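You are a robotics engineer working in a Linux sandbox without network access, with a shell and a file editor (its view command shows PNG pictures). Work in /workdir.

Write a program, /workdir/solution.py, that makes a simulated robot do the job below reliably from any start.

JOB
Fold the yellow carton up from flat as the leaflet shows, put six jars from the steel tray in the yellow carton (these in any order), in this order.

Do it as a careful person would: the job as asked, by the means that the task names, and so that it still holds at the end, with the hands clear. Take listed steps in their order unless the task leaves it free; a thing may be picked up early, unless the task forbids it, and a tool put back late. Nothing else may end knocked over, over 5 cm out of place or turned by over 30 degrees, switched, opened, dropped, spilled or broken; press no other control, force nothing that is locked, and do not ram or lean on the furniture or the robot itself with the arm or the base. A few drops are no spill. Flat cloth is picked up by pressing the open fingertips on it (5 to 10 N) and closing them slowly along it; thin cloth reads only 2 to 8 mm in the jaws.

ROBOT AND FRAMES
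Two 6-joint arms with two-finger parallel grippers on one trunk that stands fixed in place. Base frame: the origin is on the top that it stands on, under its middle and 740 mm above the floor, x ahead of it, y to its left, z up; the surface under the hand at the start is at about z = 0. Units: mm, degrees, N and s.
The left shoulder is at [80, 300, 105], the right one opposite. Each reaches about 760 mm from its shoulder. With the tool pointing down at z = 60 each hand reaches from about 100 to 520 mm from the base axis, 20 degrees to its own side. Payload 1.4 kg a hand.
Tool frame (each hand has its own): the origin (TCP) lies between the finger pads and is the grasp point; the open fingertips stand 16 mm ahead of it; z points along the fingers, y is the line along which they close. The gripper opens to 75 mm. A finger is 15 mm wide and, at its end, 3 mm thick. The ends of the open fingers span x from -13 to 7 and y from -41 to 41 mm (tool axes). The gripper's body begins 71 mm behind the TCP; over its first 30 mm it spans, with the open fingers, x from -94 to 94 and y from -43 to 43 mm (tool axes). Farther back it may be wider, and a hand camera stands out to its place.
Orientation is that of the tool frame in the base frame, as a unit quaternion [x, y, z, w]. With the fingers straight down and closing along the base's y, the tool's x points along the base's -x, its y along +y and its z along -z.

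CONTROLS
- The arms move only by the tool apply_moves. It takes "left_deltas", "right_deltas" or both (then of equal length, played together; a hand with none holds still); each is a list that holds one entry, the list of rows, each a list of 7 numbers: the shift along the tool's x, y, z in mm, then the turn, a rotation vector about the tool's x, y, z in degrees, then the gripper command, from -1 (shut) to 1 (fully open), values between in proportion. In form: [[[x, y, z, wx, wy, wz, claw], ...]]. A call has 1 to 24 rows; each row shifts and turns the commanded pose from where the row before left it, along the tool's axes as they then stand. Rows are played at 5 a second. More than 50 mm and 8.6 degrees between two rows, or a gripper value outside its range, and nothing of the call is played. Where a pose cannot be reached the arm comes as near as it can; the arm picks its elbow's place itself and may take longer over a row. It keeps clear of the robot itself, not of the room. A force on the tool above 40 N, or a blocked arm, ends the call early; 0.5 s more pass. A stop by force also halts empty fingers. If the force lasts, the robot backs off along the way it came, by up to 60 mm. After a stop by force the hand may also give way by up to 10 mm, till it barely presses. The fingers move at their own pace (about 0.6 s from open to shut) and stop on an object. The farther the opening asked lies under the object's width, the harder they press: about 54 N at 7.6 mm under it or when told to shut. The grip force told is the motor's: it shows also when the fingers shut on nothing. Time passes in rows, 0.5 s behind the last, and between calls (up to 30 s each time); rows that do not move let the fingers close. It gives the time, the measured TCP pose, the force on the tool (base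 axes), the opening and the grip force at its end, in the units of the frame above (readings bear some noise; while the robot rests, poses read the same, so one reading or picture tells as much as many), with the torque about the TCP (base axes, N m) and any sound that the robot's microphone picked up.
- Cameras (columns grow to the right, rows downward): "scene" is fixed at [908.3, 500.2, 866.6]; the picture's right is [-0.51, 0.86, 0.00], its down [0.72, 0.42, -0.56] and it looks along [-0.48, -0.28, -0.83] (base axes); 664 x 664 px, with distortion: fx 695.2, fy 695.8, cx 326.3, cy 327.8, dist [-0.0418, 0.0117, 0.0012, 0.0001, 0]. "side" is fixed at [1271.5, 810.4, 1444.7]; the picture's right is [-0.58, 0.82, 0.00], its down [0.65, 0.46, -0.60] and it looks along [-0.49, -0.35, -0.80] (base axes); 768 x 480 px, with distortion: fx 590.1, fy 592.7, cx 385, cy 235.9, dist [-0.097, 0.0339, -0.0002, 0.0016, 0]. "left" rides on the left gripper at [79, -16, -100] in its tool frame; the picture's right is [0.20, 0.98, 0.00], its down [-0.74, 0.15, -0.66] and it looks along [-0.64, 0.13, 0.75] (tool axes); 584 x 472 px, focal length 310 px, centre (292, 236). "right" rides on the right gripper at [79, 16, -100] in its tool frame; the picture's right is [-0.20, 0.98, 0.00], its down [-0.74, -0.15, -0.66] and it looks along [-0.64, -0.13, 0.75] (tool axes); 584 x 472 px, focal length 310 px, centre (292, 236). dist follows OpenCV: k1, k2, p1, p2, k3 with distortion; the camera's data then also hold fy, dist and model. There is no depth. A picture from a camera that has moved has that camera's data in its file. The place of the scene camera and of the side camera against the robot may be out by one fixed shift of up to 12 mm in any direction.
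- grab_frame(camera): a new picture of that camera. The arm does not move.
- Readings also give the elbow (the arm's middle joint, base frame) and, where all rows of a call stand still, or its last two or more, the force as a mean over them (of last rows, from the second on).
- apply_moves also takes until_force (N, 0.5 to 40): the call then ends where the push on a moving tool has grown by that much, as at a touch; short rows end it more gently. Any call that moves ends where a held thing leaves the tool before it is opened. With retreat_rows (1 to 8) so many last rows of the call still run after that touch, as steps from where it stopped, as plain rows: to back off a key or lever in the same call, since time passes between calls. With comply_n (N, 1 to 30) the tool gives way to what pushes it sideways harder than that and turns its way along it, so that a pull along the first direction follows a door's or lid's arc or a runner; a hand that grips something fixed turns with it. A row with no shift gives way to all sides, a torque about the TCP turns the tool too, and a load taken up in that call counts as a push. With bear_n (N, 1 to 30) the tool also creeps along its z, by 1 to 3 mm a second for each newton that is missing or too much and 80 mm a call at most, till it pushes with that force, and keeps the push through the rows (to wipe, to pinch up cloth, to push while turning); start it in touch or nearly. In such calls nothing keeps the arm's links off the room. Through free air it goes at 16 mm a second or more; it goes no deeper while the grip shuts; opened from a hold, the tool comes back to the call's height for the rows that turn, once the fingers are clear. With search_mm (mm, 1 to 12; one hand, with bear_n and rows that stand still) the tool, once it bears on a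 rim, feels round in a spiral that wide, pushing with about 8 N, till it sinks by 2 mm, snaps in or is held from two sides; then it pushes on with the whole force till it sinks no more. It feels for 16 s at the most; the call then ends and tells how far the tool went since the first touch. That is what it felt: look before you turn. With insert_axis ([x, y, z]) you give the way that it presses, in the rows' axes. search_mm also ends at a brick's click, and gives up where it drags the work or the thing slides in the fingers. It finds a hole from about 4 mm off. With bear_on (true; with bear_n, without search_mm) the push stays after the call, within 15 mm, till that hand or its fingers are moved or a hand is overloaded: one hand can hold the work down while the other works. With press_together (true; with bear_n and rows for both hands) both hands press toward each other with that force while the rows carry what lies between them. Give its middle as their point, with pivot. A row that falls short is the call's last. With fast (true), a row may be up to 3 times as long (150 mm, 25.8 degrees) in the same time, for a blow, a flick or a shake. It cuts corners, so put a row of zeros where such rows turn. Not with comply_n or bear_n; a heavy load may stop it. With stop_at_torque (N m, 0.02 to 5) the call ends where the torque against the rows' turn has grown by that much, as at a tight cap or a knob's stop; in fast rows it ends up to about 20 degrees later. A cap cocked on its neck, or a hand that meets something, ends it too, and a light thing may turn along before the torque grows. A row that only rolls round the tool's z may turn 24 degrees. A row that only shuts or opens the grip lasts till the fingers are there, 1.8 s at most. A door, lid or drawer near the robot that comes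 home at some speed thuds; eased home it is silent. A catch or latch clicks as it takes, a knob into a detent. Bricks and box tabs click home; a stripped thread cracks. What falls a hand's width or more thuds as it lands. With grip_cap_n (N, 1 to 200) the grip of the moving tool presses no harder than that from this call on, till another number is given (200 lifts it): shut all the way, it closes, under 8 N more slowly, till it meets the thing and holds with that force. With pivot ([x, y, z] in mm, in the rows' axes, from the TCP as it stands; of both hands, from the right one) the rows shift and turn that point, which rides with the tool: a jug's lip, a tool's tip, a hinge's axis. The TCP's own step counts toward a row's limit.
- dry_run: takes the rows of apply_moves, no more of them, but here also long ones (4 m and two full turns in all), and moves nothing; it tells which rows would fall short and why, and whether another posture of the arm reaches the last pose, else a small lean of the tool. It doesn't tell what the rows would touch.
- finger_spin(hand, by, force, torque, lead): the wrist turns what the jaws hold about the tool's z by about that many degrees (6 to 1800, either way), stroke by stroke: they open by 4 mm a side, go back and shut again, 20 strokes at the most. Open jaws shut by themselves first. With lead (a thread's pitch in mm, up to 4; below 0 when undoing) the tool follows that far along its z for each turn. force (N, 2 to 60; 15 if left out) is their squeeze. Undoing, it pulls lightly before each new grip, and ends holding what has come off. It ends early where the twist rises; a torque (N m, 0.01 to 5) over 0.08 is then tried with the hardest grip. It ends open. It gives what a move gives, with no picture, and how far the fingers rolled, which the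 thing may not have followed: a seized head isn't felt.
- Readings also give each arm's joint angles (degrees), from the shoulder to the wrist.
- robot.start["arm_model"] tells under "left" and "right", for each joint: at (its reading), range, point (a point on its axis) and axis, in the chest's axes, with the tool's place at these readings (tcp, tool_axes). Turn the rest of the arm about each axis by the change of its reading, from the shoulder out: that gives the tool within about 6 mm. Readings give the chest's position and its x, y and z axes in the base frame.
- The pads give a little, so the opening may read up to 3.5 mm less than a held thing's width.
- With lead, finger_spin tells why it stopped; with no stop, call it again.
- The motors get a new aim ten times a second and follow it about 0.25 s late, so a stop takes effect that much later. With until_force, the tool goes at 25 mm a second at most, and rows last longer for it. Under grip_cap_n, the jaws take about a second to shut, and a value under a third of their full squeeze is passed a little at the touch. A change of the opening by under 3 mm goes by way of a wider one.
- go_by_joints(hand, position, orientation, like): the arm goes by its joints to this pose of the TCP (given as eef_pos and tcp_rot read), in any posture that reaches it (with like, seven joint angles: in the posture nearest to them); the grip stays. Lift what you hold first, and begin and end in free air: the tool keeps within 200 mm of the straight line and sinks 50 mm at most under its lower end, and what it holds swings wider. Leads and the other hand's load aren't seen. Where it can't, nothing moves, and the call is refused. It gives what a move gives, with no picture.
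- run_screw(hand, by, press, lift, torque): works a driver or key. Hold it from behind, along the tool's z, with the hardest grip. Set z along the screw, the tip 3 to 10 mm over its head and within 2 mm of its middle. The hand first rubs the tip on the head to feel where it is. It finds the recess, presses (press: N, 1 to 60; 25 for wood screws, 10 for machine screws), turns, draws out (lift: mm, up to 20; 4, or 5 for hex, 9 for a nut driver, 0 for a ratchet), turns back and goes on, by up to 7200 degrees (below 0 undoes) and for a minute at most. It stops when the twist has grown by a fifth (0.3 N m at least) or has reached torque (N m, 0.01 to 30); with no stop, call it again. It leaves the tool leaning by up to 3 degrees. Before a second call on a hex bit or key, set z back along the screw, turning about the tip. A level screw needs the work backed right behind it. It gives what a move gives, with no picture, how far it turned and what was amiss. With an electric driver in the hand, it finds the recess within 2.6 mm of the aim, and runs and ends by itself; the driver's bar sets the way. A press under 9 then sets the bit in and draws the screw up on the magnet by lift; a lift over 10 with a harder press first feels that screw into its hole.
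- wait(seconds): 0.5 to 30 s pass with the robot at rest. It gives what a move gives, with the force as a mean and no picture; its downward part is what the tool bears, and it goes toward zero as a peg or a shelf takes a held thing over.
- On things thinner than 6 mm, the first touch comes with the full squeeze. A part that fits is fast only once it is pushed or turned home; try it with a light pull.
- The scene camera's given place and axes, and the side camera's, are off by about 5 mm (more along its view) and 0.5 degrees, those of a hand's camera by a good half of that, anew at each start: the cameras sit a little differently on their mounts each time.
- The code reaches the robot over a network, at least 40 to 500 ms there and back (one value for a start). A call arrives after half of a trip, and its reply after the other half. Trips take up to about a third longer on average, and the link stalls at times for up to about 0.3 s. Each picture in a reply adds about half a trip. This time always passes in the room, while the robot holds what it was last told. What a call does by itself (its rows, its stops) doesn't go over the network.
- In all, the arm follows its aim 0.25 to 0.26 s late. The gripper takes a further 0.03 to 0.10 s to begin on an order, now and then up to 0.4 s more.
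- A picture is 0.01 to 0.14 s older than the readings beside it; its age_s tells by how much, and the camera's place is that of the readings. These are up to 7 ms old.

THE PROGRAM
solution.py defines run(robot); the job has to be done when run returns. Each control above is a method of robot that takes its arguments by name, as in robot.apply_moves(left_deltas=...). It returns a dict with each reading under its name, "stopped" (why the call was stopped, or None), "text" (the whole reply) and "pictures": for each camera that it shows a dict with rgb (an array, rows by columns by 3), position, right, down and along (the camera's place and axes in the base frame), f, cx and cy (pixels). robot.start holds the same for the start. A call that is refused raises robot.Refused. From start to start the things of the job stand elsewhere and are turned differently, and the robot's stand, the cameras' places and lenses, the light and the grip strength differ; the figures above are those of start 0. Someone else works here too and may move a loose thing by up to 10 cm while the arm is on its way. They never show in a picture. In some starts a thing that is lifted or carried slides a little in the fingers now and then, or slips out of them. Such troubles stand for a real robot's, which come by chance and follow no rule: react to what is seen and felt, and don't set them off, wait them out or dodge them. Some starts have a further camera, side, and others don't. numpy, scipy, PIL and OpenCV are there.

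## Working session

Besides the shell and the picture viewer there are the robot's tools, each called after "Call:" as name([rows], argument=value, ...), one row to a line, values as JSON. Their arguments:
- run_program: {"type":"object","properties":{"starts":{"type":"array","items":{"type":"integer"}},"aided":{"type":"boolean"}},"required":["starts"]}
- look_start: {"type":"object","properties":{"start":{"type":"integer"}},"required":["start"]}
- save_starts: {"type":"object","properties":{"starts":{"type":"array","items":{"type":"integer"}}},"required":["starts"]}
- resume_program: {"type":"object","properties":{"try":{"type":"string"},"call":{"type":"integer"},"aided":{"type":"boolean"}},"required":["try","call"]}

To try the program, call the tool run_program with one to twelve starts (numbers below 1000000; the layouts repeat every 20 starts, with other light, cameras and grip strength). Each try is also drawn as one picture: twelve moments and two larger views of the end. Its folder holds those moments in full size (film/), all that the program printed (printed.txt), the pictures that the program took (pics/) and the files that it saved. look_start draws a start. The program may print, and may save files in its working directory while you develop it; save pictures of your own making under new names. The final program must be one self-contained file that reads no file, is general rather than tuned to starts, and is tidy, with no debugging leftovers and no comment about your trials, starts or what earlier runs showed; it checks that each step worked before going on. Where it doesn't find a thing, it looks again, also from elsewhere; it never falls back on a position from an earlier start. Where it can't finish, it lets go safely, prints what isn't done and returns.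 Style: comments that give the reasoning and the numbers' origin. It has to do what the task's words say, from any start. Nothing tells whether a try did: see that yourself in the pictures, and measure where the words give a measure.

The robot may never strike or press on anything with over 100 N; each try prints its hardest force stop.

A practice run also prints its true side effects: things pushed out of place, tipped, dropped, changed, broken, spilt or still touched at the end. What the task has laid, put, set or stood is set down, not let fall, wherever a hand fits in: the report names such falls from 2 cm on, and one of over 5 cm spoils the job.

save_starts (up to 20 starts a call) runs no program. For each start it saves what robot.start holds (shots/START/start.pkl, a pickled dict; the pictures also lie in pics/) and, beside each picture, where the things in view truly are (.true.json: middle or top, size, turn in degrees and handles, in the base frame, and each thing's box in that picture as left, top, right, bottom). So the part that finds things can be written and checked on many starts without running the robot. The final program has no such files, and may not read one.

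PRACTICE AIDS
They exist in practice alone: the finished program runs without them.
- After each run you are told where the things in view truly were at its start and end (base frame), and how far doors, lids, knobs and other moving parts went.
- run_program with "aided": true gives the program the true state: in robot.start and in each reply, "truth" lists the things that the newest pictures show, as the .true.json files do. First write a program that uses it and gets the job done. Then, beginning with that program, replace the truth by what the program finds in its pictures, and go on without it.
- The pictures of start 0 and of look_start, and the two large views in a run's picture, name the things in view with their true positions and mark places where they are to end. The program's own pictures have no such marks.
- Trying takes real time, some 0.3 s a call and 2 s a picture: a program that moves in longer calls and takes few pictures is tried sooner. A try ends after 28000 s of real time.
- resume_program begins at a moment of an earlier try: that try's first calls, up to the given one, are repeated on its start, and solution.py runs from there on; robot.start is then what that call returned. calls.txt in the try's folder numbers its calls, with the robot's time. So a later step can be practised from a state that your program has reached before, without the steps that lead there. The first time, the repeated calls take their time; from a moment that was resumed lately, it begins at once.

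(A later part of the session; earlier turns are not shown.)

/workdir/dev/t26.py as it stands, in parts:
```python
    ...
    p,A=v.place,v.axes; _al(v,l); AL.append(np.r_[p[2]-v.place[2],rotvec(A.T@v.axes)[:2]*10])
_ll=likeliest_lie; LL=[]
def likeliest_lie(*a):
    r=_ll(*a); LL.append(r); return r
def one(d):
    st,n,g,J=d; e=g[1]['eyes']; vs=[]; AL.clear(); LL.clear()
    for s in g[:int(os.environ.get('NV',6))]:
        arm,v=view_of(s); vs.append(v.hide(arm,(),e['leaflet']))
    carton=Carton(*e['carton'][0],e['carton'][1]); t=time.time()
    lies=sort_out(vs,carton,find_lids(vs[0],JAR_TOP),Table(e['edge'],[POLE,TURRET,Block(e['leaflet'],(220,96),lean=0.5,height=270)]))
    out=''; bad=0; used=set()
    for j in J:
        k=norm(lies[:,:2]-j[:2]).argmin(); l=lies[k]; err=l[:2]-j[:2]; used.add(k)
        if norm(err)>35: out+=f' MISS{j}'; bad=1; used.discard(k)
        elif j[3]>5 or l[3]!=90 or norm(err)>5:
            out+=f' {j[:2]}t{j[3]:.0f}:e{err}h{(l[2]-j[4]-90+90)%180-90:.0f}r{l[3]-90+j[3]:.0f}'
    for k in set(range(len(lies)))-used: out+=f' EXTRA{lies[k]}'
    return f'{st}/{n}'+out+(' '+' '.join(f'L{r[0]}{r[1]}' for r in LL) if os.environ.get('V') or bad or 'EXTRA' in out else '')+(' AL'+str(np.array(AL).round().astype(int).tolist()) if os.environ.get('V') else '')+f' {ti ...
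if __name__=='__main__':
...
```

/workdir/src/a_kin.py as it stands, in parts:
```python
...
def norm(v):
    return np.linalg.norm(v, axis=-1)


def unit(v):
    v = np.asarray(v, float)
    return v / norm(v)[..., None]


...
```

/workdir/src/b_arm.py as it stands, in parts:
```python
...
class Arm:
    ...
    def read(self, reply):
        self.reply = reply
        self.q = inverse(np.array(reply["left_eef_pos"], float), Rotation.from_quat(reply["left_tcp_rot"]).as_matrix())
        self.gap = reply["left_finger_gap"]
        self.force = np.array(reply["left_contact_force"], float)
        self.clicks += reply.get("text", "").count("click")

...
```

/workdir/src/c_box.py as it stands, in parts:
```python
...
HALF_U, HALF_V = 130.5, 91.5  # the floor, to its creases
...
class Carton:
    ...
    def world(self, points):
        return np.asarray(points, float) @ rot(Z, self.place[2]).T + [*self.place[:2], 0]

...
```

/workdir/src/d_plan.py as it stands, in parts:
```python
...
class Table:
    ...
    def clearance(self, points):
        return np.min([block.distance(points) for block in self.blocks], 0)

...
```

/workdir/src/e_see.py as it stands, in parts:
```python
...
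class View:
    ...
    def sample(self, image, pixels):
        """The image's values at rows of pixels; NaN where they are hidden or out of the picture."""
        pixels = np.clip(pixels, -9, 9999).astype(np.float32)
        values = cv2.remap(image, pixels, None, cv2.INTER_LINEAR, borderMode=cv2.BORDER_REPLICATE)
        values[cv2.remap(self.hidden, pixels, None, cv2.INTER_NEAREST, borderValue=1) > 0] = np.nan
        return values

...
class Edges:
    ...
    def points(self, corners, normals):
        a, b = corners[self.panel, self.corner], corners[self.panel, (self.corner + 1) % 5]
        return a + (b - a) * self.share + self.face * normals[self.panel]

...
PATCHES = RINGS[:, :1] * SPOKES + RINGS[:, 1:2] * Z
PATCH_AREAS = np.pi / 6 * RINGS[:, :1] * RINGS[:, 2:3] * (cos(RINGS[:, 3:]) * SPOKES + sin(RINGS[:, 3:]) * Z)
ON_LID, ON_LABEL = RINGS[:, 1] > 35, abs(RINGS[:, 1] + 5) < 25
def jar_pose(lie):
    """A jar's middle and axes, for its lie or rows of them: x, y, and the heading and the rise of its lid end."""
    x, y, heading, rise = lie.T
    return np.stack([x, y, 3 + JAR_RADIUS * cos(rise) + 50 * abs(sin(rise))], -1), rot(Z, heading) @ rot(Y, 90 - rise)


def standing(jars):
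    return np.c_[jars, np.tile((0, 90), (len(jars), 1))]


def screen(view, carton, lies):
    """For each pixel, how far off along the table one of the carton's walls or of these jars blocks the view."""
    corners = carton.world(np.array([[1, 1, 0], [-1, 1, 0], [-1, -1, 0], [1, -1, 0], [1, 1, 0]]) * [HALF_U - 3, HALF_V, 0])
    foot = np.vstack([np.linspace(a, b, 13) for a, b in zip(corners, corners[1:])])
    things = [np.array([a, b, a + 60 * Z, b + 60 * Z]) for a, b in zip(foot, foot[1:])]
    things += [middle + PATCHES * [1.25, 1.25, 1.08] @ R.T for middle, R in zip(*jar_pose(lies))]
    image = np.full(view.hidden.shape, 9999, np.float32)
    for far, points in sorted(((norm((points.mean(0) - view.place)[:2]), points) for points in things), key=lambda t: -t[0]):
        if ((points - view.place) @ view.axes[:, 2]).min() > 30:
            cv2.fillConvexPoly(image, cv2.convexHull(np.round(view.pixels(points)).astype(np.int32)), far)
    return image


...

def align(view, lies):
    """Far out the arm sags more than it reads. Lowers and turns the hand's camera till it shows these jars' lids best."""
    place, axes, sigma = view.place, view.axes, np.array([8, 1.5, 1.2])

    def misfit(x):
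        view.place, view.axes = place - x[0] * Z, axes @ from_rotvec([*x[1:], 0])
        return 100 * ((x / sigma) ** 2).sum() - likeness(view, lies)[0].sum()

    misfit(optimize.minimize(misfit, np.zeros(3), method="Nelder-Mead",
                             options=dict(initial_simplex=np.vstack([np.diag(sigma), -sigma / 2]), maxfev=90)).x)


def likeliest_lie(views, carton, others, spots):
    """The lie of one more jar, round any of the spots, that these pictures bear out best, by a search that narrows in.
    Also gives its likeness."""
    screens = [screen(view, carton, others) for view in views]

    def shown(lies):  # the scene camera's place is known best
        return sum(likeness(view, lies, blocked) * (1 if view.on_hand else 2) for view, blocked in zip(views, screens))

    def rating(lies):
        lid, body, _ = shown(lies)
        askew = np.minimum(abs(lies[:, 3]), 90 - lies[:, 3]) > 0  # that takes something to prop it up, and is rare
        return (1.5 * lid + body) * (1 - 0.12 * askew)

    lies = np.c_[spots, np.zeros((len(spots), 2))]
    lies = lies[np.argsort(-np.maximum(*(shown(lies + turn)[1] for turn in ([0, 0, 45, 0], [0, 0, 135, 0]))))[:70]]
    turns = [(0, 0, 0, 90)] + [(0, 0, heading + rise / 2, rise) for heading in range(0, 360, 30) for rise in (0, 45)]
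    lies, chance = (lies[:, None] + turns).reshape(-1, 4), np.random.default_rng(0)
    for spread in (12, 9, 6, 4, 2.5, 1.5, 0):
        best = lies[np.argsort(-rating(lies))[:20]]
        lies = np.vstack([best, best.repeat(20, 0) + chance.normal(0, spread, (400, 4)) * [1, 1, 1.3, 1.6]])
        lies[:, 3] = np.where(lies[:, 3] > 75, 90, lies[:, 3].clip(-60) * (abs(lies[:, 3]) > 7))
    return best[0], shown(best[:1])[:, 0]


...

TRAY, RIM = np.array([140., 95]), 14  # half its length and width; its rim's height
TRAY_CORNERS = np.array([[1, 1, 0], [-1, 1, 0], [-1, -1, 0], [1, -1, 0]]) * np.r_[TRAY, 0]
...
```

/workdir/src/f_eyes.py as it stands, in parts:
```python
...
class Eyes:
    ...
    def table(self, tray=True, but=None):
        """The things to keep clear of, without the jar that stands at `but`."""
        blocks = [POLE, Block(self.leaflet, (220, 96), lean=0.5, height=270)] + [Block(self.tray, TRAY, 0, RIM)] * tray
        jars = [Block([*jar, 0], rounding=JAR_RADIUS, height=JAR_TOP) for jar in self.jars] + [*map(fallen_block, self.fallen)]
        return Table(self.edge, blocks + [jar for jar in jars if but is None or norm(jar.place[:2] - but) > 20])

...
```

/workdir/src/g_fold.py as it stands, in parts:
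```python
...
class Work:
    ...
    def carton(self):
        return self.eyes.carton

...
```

```bash
cd /workdir && python3 - <<'E'
p='src/e_see.py'; s=open(p).read()
s=s.replace('''    for far, points in sorted(((norm((points.mean(0) - view.place)[:2]), points) for points in things), key=lambda t: -t[0]):
''','''    for far, points in sorted(((norm((points - view.place)[:, :2]).min(), points) for points in things), key=lambda t: -t[0]):
''')
s=s.replace('''        return (1.5 * lid + body) * (1 - 0.12 * askew)
''','''        apart = norm(lies[:, None, :2] - others[:, :2]).min(1, initial=99) > 40
        return (1.5 * lid + body) * (1 - 0.12 * askew) * apart
''')
open(p,'w').write(s)
E
time python3 dev/t26.py
```

```text
100/197 1s | 100/225 1s | 100/253 [609,261]t90:e[-0,1]h-1r0 4s
100/281 1s | 101/185 [412,197]t28:e[-17,5]h16r28 4s
101/206 MISS[239,225,51,54,83] EXTRA[547,175,346,51] L[547,175,346,51][1348,10178,16181] 3s
101/238 MISS[239,225,51,54,83] [533,243]t90:e[-1,-0]h2r0 EXTRA[546,172,356,50] L[532,243,-13,0][1327,14009,15670] L[546,172,356,50][1243,9417,16497] 5s
101/272 [200,233]t0:e[5,1]h5r0 [533,243]t90:e[-2,-2]h4r0 3s
101/304 [200,233]t0:e[5,1]h5r0 [559,167]t90:e[-1,1]h1r0 [311,299]t90:e[4,-1]h-2r0 6s
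101/331 [200,233]t0:e[5,2]h5r0 [613,162]t90:e[0,-0]h-8r0 [311,299]t90:e[3,-3]h-5r0 6s
101/392 [200,233]t0:e[5,1]h5r0 [440,60]t90:e[2,1]h-1r0 MISS[311,299,29,90,76] EXTRA[259,230,0,90] EXTRA[624,157,353,51] L[442,61,170,0][3040,9689,13603] L[624,157,353,51][1334,10869,19413] 6s
101/424 [200,233]t0:e[5,1]h5r0 [435,51]t0:e[6,3]h28r0 MISS[311,299,29,90,76] EXTRA[259,230,0,90] EXTRA[628,159,348,53] L[628,159,348,53][1046,11160,18868] 4s
101/446 [196,224]t0:e[6,1]h9r0 [435,51]t0:e[6,3]h28r0 MISS[320,289,29,90,72] EXTRA[256,218,0,90] EXTRA[627,158,352,53] L[627,158,352,53][773,11516,18991] 3s
102/188 1s | 102/216 [301,316]t44:e[5,0]h-75r-11 4s
102/237 [317,136]t90:e[-5,-4]h-3r0 4s
102/265 1s | 102/284 EXTRA[593,137,352,54] L[593,137,352,54][1837,8604,21542] 3s
102/318 3s | 102/352 2s | 102/384 [474,92]t101:e[-1,-3]h-61r11 5s
102/428 [269,140]t90:e[-6,-5]h2r0 6s
102/472 3s | 102/506 3s | 102/540 2s | 103/186 [329,278]t0:e[5,2]h-77r0 1s
103/214 [559,123]t90:e[-2,-2]h1r0 3s
103/241 [560,206]t90:e[1,-0]h-1r0 2s
103/268 1s | 103/296 1s | 104/192 1s | 104/234 [598,169]t90:e[-0,2]h3r0 3s
104/261 [588,238]t90:e[0,3]h-2r0 3s
104/305 1s | 104/350 [334,228]t90:e[1,-6]h20r-20 4s
104/384 [334,228]t90:e[-1,-7]h16r-17 4s
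104/462 [334,228]t90:e[-1,-8]h15r-19 3s
105/191 [604,205]t90:e[-1,0]h0r0 3s
105/222 [620,200]t90:e[0,-1]h2r0 2s
105/252 [591,241]t90:e[2,0]h3r0 2s
105/281 [202,199]t0:e[8,1]h45r0 1s
105/333 [517,286]t90:e[2,-1]h8r0 2s
105/362 1s | 105/399 [683,307]t90:e[6,2]h4r0 2s
105/427 1s | 106/189 [307,302]t43:e[1,-1]h37r-2 3s
106/210 [341,273]t90:e[4,5]h2r0 3s
106/237 1s | 106/257 1s | 106/285 [419,274]t90:e[5,0]h-1r0 3s
106/313 1s | 106/351 [513,232]t21:e[-22,1]h-85r21 1s
107/178 [596,234]t90:e[-4,1]h-3r0 4s
107/209 [552,241]t90:e[-2,1]h-3r0 4s
107/257 [552,241]t90:e[-3,1]h-1r0 3s
107/284 MISS[265,300,53,0,36] [575,199]t90:e[-3,-1]h-7r0 L[572,198,71,0][3200,14883,19138] L[530,136,279,-0][-62,13305,15148] 5s
107/312 1s | 107/345 MISS[265,300,53,0,36] [324,225]t90:e[5,2]h5r0 EXTRA[572,154,-11,44] L[572,154,-11,44][1756,12566,18627] L[329,227,192,-0][901,10149,13036] 5s
107/396 MISS[265,300,53,0,36] [325,219]t90:e[3,4]h6r0 EXTRA[573,154,348,45] L[573,154,348,45][1901,12419,18568] L[329,222,193,0][961,10523,13161] 6s
107/458 MISS[313,230,29,90,-85] EXTRA[582,153,-10,57] L[582,153,-10,57][1757,12440,18209] 3s
107/482 MISS[259,339,53,0,39] [313,231]t90:e[4,4]h7r0 EXTRA[552,163,348,47] L[552,163,348,47][1481,12322,16943] L[318,235,192,0][928,10116,12502] 5s
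107/511 [341,32]t0:e[7,3]h54r0 1s
107/535 1s | 108/186 [596,200]t90:e[-2,-2]h2r0 2s
108/213 [191,311]t90:e[7,-1]h1r0 2s
108/244 [191,311]t90:e[7,0]h1r0 2s
108/278 [191,311]t90:e[2,0]h-3r0 2s
108/310 [191,311]t90:e[3,-0]h-2r0 [566,189]t90:e[-3,-1]h-1r0 4s
108/354 [148,300]t90:e[12,2]h6r0 [204,322]t90:e[-1,-3]h3r-18 5s
108/388 [148,300]t90:e[12,3]h6r0 [204,322]t90:e[-1,-4]h2r0 5s
108/420 [148,300]t90:e[15,5]h-3r0 [204,322]t90:e[-2,-0]h-5r0 5s
108/454 [148,300]t90:e[15,5]h-2r0 [204,322]t90:e[-1,-1]h-3r0 6s
109/191 [354,282]t90:e[2,1]h0r0 3s
109/214 [339,283]t90:e[5,6]h7r0 3s
109/627 [339,283]t90:e[3,1]h2r0 3s
109/661 [339,283]t90:e[4,4]h5r0 3s
real	2m14.041s
user	4m8.237s
sys	0m11.017s
```

```bash
cd /workdir && python3 - <<'E'
p='src/e_see.py'; s=open(p).read()
a=s.index("def screen(view"); b=s.index("def align(view")
s=s[:a]+'''def claims(view, carton, lies):
    """What is known to cover each pixel: 1 a wall of the carton, 2 one of these jars, 3 its lid."""
    foot = carton.world(np.array([[1, 1, 0], [-1, 1, 0], [-1, -1, 0], [1, -1, 0], [1, 1, 0]]) * [HALF_U - 3, HALF_V, 0])
    foot = np.linspace(foot[:-1], foot[1:], 5, axis=1).reshape(-1, 3)  # in pieces, as some are behind the hand's camera
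    jars = [middle + PATCHES * [1.2, 1.2, 1.08] @ R.T for middle, R in zip(*jar_pose(lies))]
    image = np.zeros(view.hidden.shape, np.float32)
    for kind, things in enumerate(([np.array([a, b, a + 60 * Z, b + 60 * Z]) for a, b in zip(foot, foot[1:])], jars,
                                   [np.vstack([jar[ON_LID], jar[ON_LID] + 0.1 * (jar[-1] - jar[0])]) for jar in jars]), 1):
        for points in things:
            if ((points - view.place) @ view.axes[:, 2]).min() > 30:
                cv2.fillConvexPoly(image, cv2.convexHull(np.round(view.pixels(points)).astype(np.int32)), kind)
    return image


def likeness(view, lies, claimed):
    """For each lie, the area (square mm) of the jar that the picture confirms, less what it denies: of the lid and of
    the body. Then the area that is in view. Known things may hide the jar, and their colours do not count for it."""
    middles, R = jar_pose(lies)
    points, areas = middles[:, None] + PATCHES @ R.swapaxes(1, 2), PATCH_AREAS @ R.swapaxes(1, 2)
    pixels = view.pixels(points)
    tint, lid, claim = (view.sample(image, pixels) for image in (view.tint, view.lid, claimed))
    filled = np.minimum(np.clip((tint - 0.19) / 0.08, -1, 1), 0.3 - 0.7 * lid)
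    filled = np.minimum(filled, np.maximum((0.62 - tint) / 0.06, np.where(ON_LABEL, 0.3, -0.7)))  # the label is as yellow as card
    votes = np.nan_to_num(np.where(ON_LID, lid, filled))
    seen = np.maximum(0, (areas * unit(view.place - points)).sum(-1)) * ((claim < 0.5) | ((votes > 0.3) & (claim < 1.5 + ON_LID)))
    return np.array([votes * seen @ ON_LID, votes * seen @ ~ON_LID, seen.sum(1)])


'''+s[b:]
s=s.replace("likeness(view, lies)[0].sum()","likeness(view, lies, 0 * view.tint)[0].sum()")
a=s.index("def likeliest_lie("); b=s.index("TRAY, RIM = np.array")
s=s[:a]+'''def likeliest_lie(views, carton, others, spots, guess=None):
    """The lie of one more jar, round any of the spots, that these pictures bear out best, by a search that narrows in;
    None if they bear out none. A guess stands unless it is clearly beaten."""
    claimed = [claims(view, carton, others) for view in views]

    def shown(lies):  # the scene camera's place is known best
        return sum(likeness(view, lies, claim) * (1 if view.on_hand else 2) for view, claim in zip(views, claimed))

    def rating(lies):
        lid, body, _ = shown(lies)
        askew = np.minimum(abs(lies[:, 3]), 90 - lies[:, 3]) > 0  # that takes something to prop it up, and is rare
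        return (1.5 * lid + body) * (1 - 0.12 * askew) * (norm(lies[:, None, :2] - others[:, :2]).min(1, initial=99) > 40)

    if guess is not None:
        lid, body, area = shown(guess[None])[:, 0]
        DBG.append((guess[:2], round((lid + body) / area, 2)))
        if lid + body > 0.6 * area:
            return guess
    lies = np.c_[spots, np.zeros((len(spots), 2))]
    lies = lies[np.argsort(-np.maximum(*(shown(lies + turn)[1] for turn in ([0, 0, 45, 0], [0, 0, 135, 0]))))[:70]]
    turns = [(0, 0, 0, 90)] + [(0, 0, heading + rise / 2, rise) for heading in range(0, 360, 30) for rise in (0, 45)]
    lies, chance = (lies[:, None] + turns).reshape(-1, 4), np.random.default_rng(0)
    for spread in (12, 9, 6, 4, 2.5, 1.5, 0):
        best = lies[np.argsort(-rating(lies))[:20]]
        lies = np.vstack([best, best.repeat(20, 0) + chance.normal(0, spread, (400, 4)) * [1, 1, 1.3, 1.6]])
        lies[:, 3] = np.where(lies[:, 3] > 75, 90, lies[:, 3].clip(-60) * (abs(lies[:, 3]) > 7))
    lid, body, area = shown(best[:1])[:, 0]
    DBG.append((best[0], np.array([lid, body, area]), *([] if guess is None else [rating(np.array([best[0], guess]))])))
    if guess is not None and rating(guess[None])[0] > rating(best[:1])[0] * (0.5 if best[0, 3] == 90 else 0.85):
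        return guess
    return best[0] if lid > 400 and lid + body > max(3000, 0.3 * area) else None


def sort_out(views, carton, jars, table):
    """The lies of all the jars that the pictures show. jars: where the first of them shows lids at a standing jar's height."""
    lies, spots = standing(jars), np.mgrid[100:820:16, -60:400:16, 0:1].reshape(3, -1).T
    spots = spots[table.clearance(spots) > 10, :2]
    for view in views[1:]:
        align(view, lies)
    for _ in jars:
        lie = likeliest_lie(views, carton, lies[1:], spots[norm(spots - lies[0, :2]) < 120], lies[0])
        lies = lies[1:] if lie is None else np.vstack([lies[1:], lie])
    while len(lies) < 6 and (lie := likeliest_lie(views, carton, lies, spots)) is not None:
        lies = np.vstack([lies, lie])
    return lies


DBG = []
'''+s[b:]
open(p,'w').write(s)
p='dev/t26.py'; s=open(p).read()
s=s.replace("""_ll=likeliest_lie; LL=[]
def likeliest_lie(*a):
    r=_ll(*a); LL.append(r); return r
""","").replace("LL.clear()","DBG.clear()").replace("' '.join(f'L{r[0]}{r[1]}' for r in LL)","' '.join(''.join(map(str,r)) for r in DBG if len(r[0])==4 or r[1]<0.6)").replace("+f' {time.time()-t:.0f}s'","+f' {time.time()-t:.0f}s'").replace("norm(err)>5:","norm(err)>9:")
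open(p,'w').write(s)
E
time python3 dev/t26.py
```

```text
100/197 1s | 100/225 1s | 100/253 [609,261]t90:e[-0,1]h-1r0 3s
100/281 1s | 101/185 [412,197]t28:e[-17,5]h18r28 4s
101/206 [239,225]t54:e[6,1]h-1r-6 4s
101/238 [239,225]t54:e[7,1]h-3r-7 [533,243]t90:e[-3,0]h3r0 6s
101/272 [533,243]t90:e[-1,-3]h4r0 3s
101/304 [559,167]t90:e[-1,-0]h2r0 [311,299]t90:e[2,-4]h-6r0 5s
101/331 [613,162]t90:e[-2,1]h-12r0 [311,299]t90:e[3,-3]h-5r0 6s
101/392 [440,60]t90:e[2,1]h-1r0 [311,299]t90:e[3,-3]h-4r0 6s
101/424 [311,299]t90:e[3,-3]h-5r0 4s
101/446 [320,289]t90:e[-1,-3]h-14r0 3s
102/188 1s | 102/216 [301,316]t44:e[3,-1]h-75r-9 3s
102/237 [317,136]t90:e[-5,-5]h-2r0 3s
102/265 1s | 102/284 3s | 102/318 3s | 102/352 3s | 102/384 [474,92]t101:e[-4,-5]h-61r11 5s
102/428 [269,140]t90:e[-5,-2]h-1r0 6s
102/472 3s | 102/506 4s | 102/540 3s | 103/186 1s | 103/214 [559,123]t90:e[-2,-2]h1r0 4s
103/241 [560,206]t90:e[0,-0]h-2r0 3s
103/268 1s | 103/296 1s | 104/192 1s | 104/234 [598,169]t90:e[-0,2]h-2r0 3s
104/261 [588,238]t90:e[0,3]h-2r0 3s
104/305 1s | 104/350 MISS[334,228,29,90,-137] EXTRA[388,257,0,90] [329,212,167,-0][66,6324,7169] 4s
104/384 [334,228]t90:e[-2,-7]h16r-18 3s
104/462 [334,228]t90:e[-1,-7]h16r-18 4s
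105/191 [604,205]t90:e[-3,-0]h-1r0 4s
105/222 [620,200]t90:e[1,-2]h1r0 3s
105/252 [591,241]t90:e[-1,1]h6r0 4s
105/281 1s | 105/333 [517,286]t90:e[0,1]h3r0 3s
105/362 1s | 105/399 [683,307]t90:e[6,2]h4r0 3s
105/427 1s | 106/189 [307,302]t43:e[1,-0]h40r-3 4s
106/210 [341,273]t90:e[4,5]h2r0 3s
106/237 1s | 106/257 1s | 106/285 [419,274]t90:e[5,0]h-1r0 4s
106/313 1s | 106/351 [513,232]t21:e[-22,1]h-85r21 1s
107/178 [596,234]t90:e[-4,1]h-5r0 3s
107/209 [552,241]t90:e[-3,1]h-3r0 3s
107/257 [552,241]t90:e[-3,0]h-3r0 4s
107/284 MISS[265,300,53,0,36] [575,199]t90:e[-19,0]h-27r0 [556,199,51,0][2711,14391,19546] [517,129,315,0][-234,11134,14728] 5s
107/312 1s | 107/345 MISS[265,300,53,0,36] [324,225]t90:e[6,2]h5r0 [331,226,192,0][910,11243,13918] [528,135,274,0][-69,11685,16380] 5s
107/396 MISS[265,300,53,0,36] [325,219]t90:e[2,4]h7r0 [328,222,194,-0][1099,11395,13891] [527,136,268,0][-29,11464,16118] 6s
107/458 [313,230]t90:e[3,-4]h-3r0 4s
107/482 [313,231]t90:e[4,3]h5r0 5s
107/511 1s | 107/535 1s | 108/186 [596,200]t90:e[-2,0]h-0r0 3s
108/213 [191,311]t90:e[7,-0]h1r0 4s
108/244 [191,311]t90:e[7,-0]h1r0 3s
108/278 [191,311]t90:e[3,-0]h-2r0 3s
108/310 [191,311]t90:e[2,0]h-2r0 [566,189]t90:e[-4,-0]h-1r0 5s
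108/354 [148,300]t90:e[14,6]h-2r0 MISS[204,322,26,90,5] EXTRA[163,305,99,0] [163,305,99,0][968,6313,8222] [469,155,252,-28][-486,8450,13499] 4s
108/388 [148,300]t90:e[14,5]h-0r0 MISS[204,322,26,90,5] EXTRA[162,305,101,0] [162,305,101,0][979,6258,8135] [452,140,264,0][-401,6109,9220] 5s
108/420 [148,300]t90:e[15,5]h-1r0 MISS[204,322,26,90,5] EXTRA[163,305,100,-0] [163,305,100,-0][938,6407,8221] [436,138,250,-0][-13,5496,10108] 4s
108/454 [148,300]t90:e[14,5]h-2r0 MISS[204,322,26,90,5] EXTRA[163,305,99,-0] [163,305,99,-0][954,6381,8222] [425,138,260,-0][0,5804,12882] 4s
109/191 [354,282]t90:e[3,3]h2r0 3s
109/214 [339,283]t90:e[5,6]h7r0 2s
109/627 [339,283]t90:e[4,5]h5r0 2s
109/661 [339,283]t90:e[4,4]h5r0 2s
real	2m22.187s
user	4m14.634s
sys	0m21.976s
```

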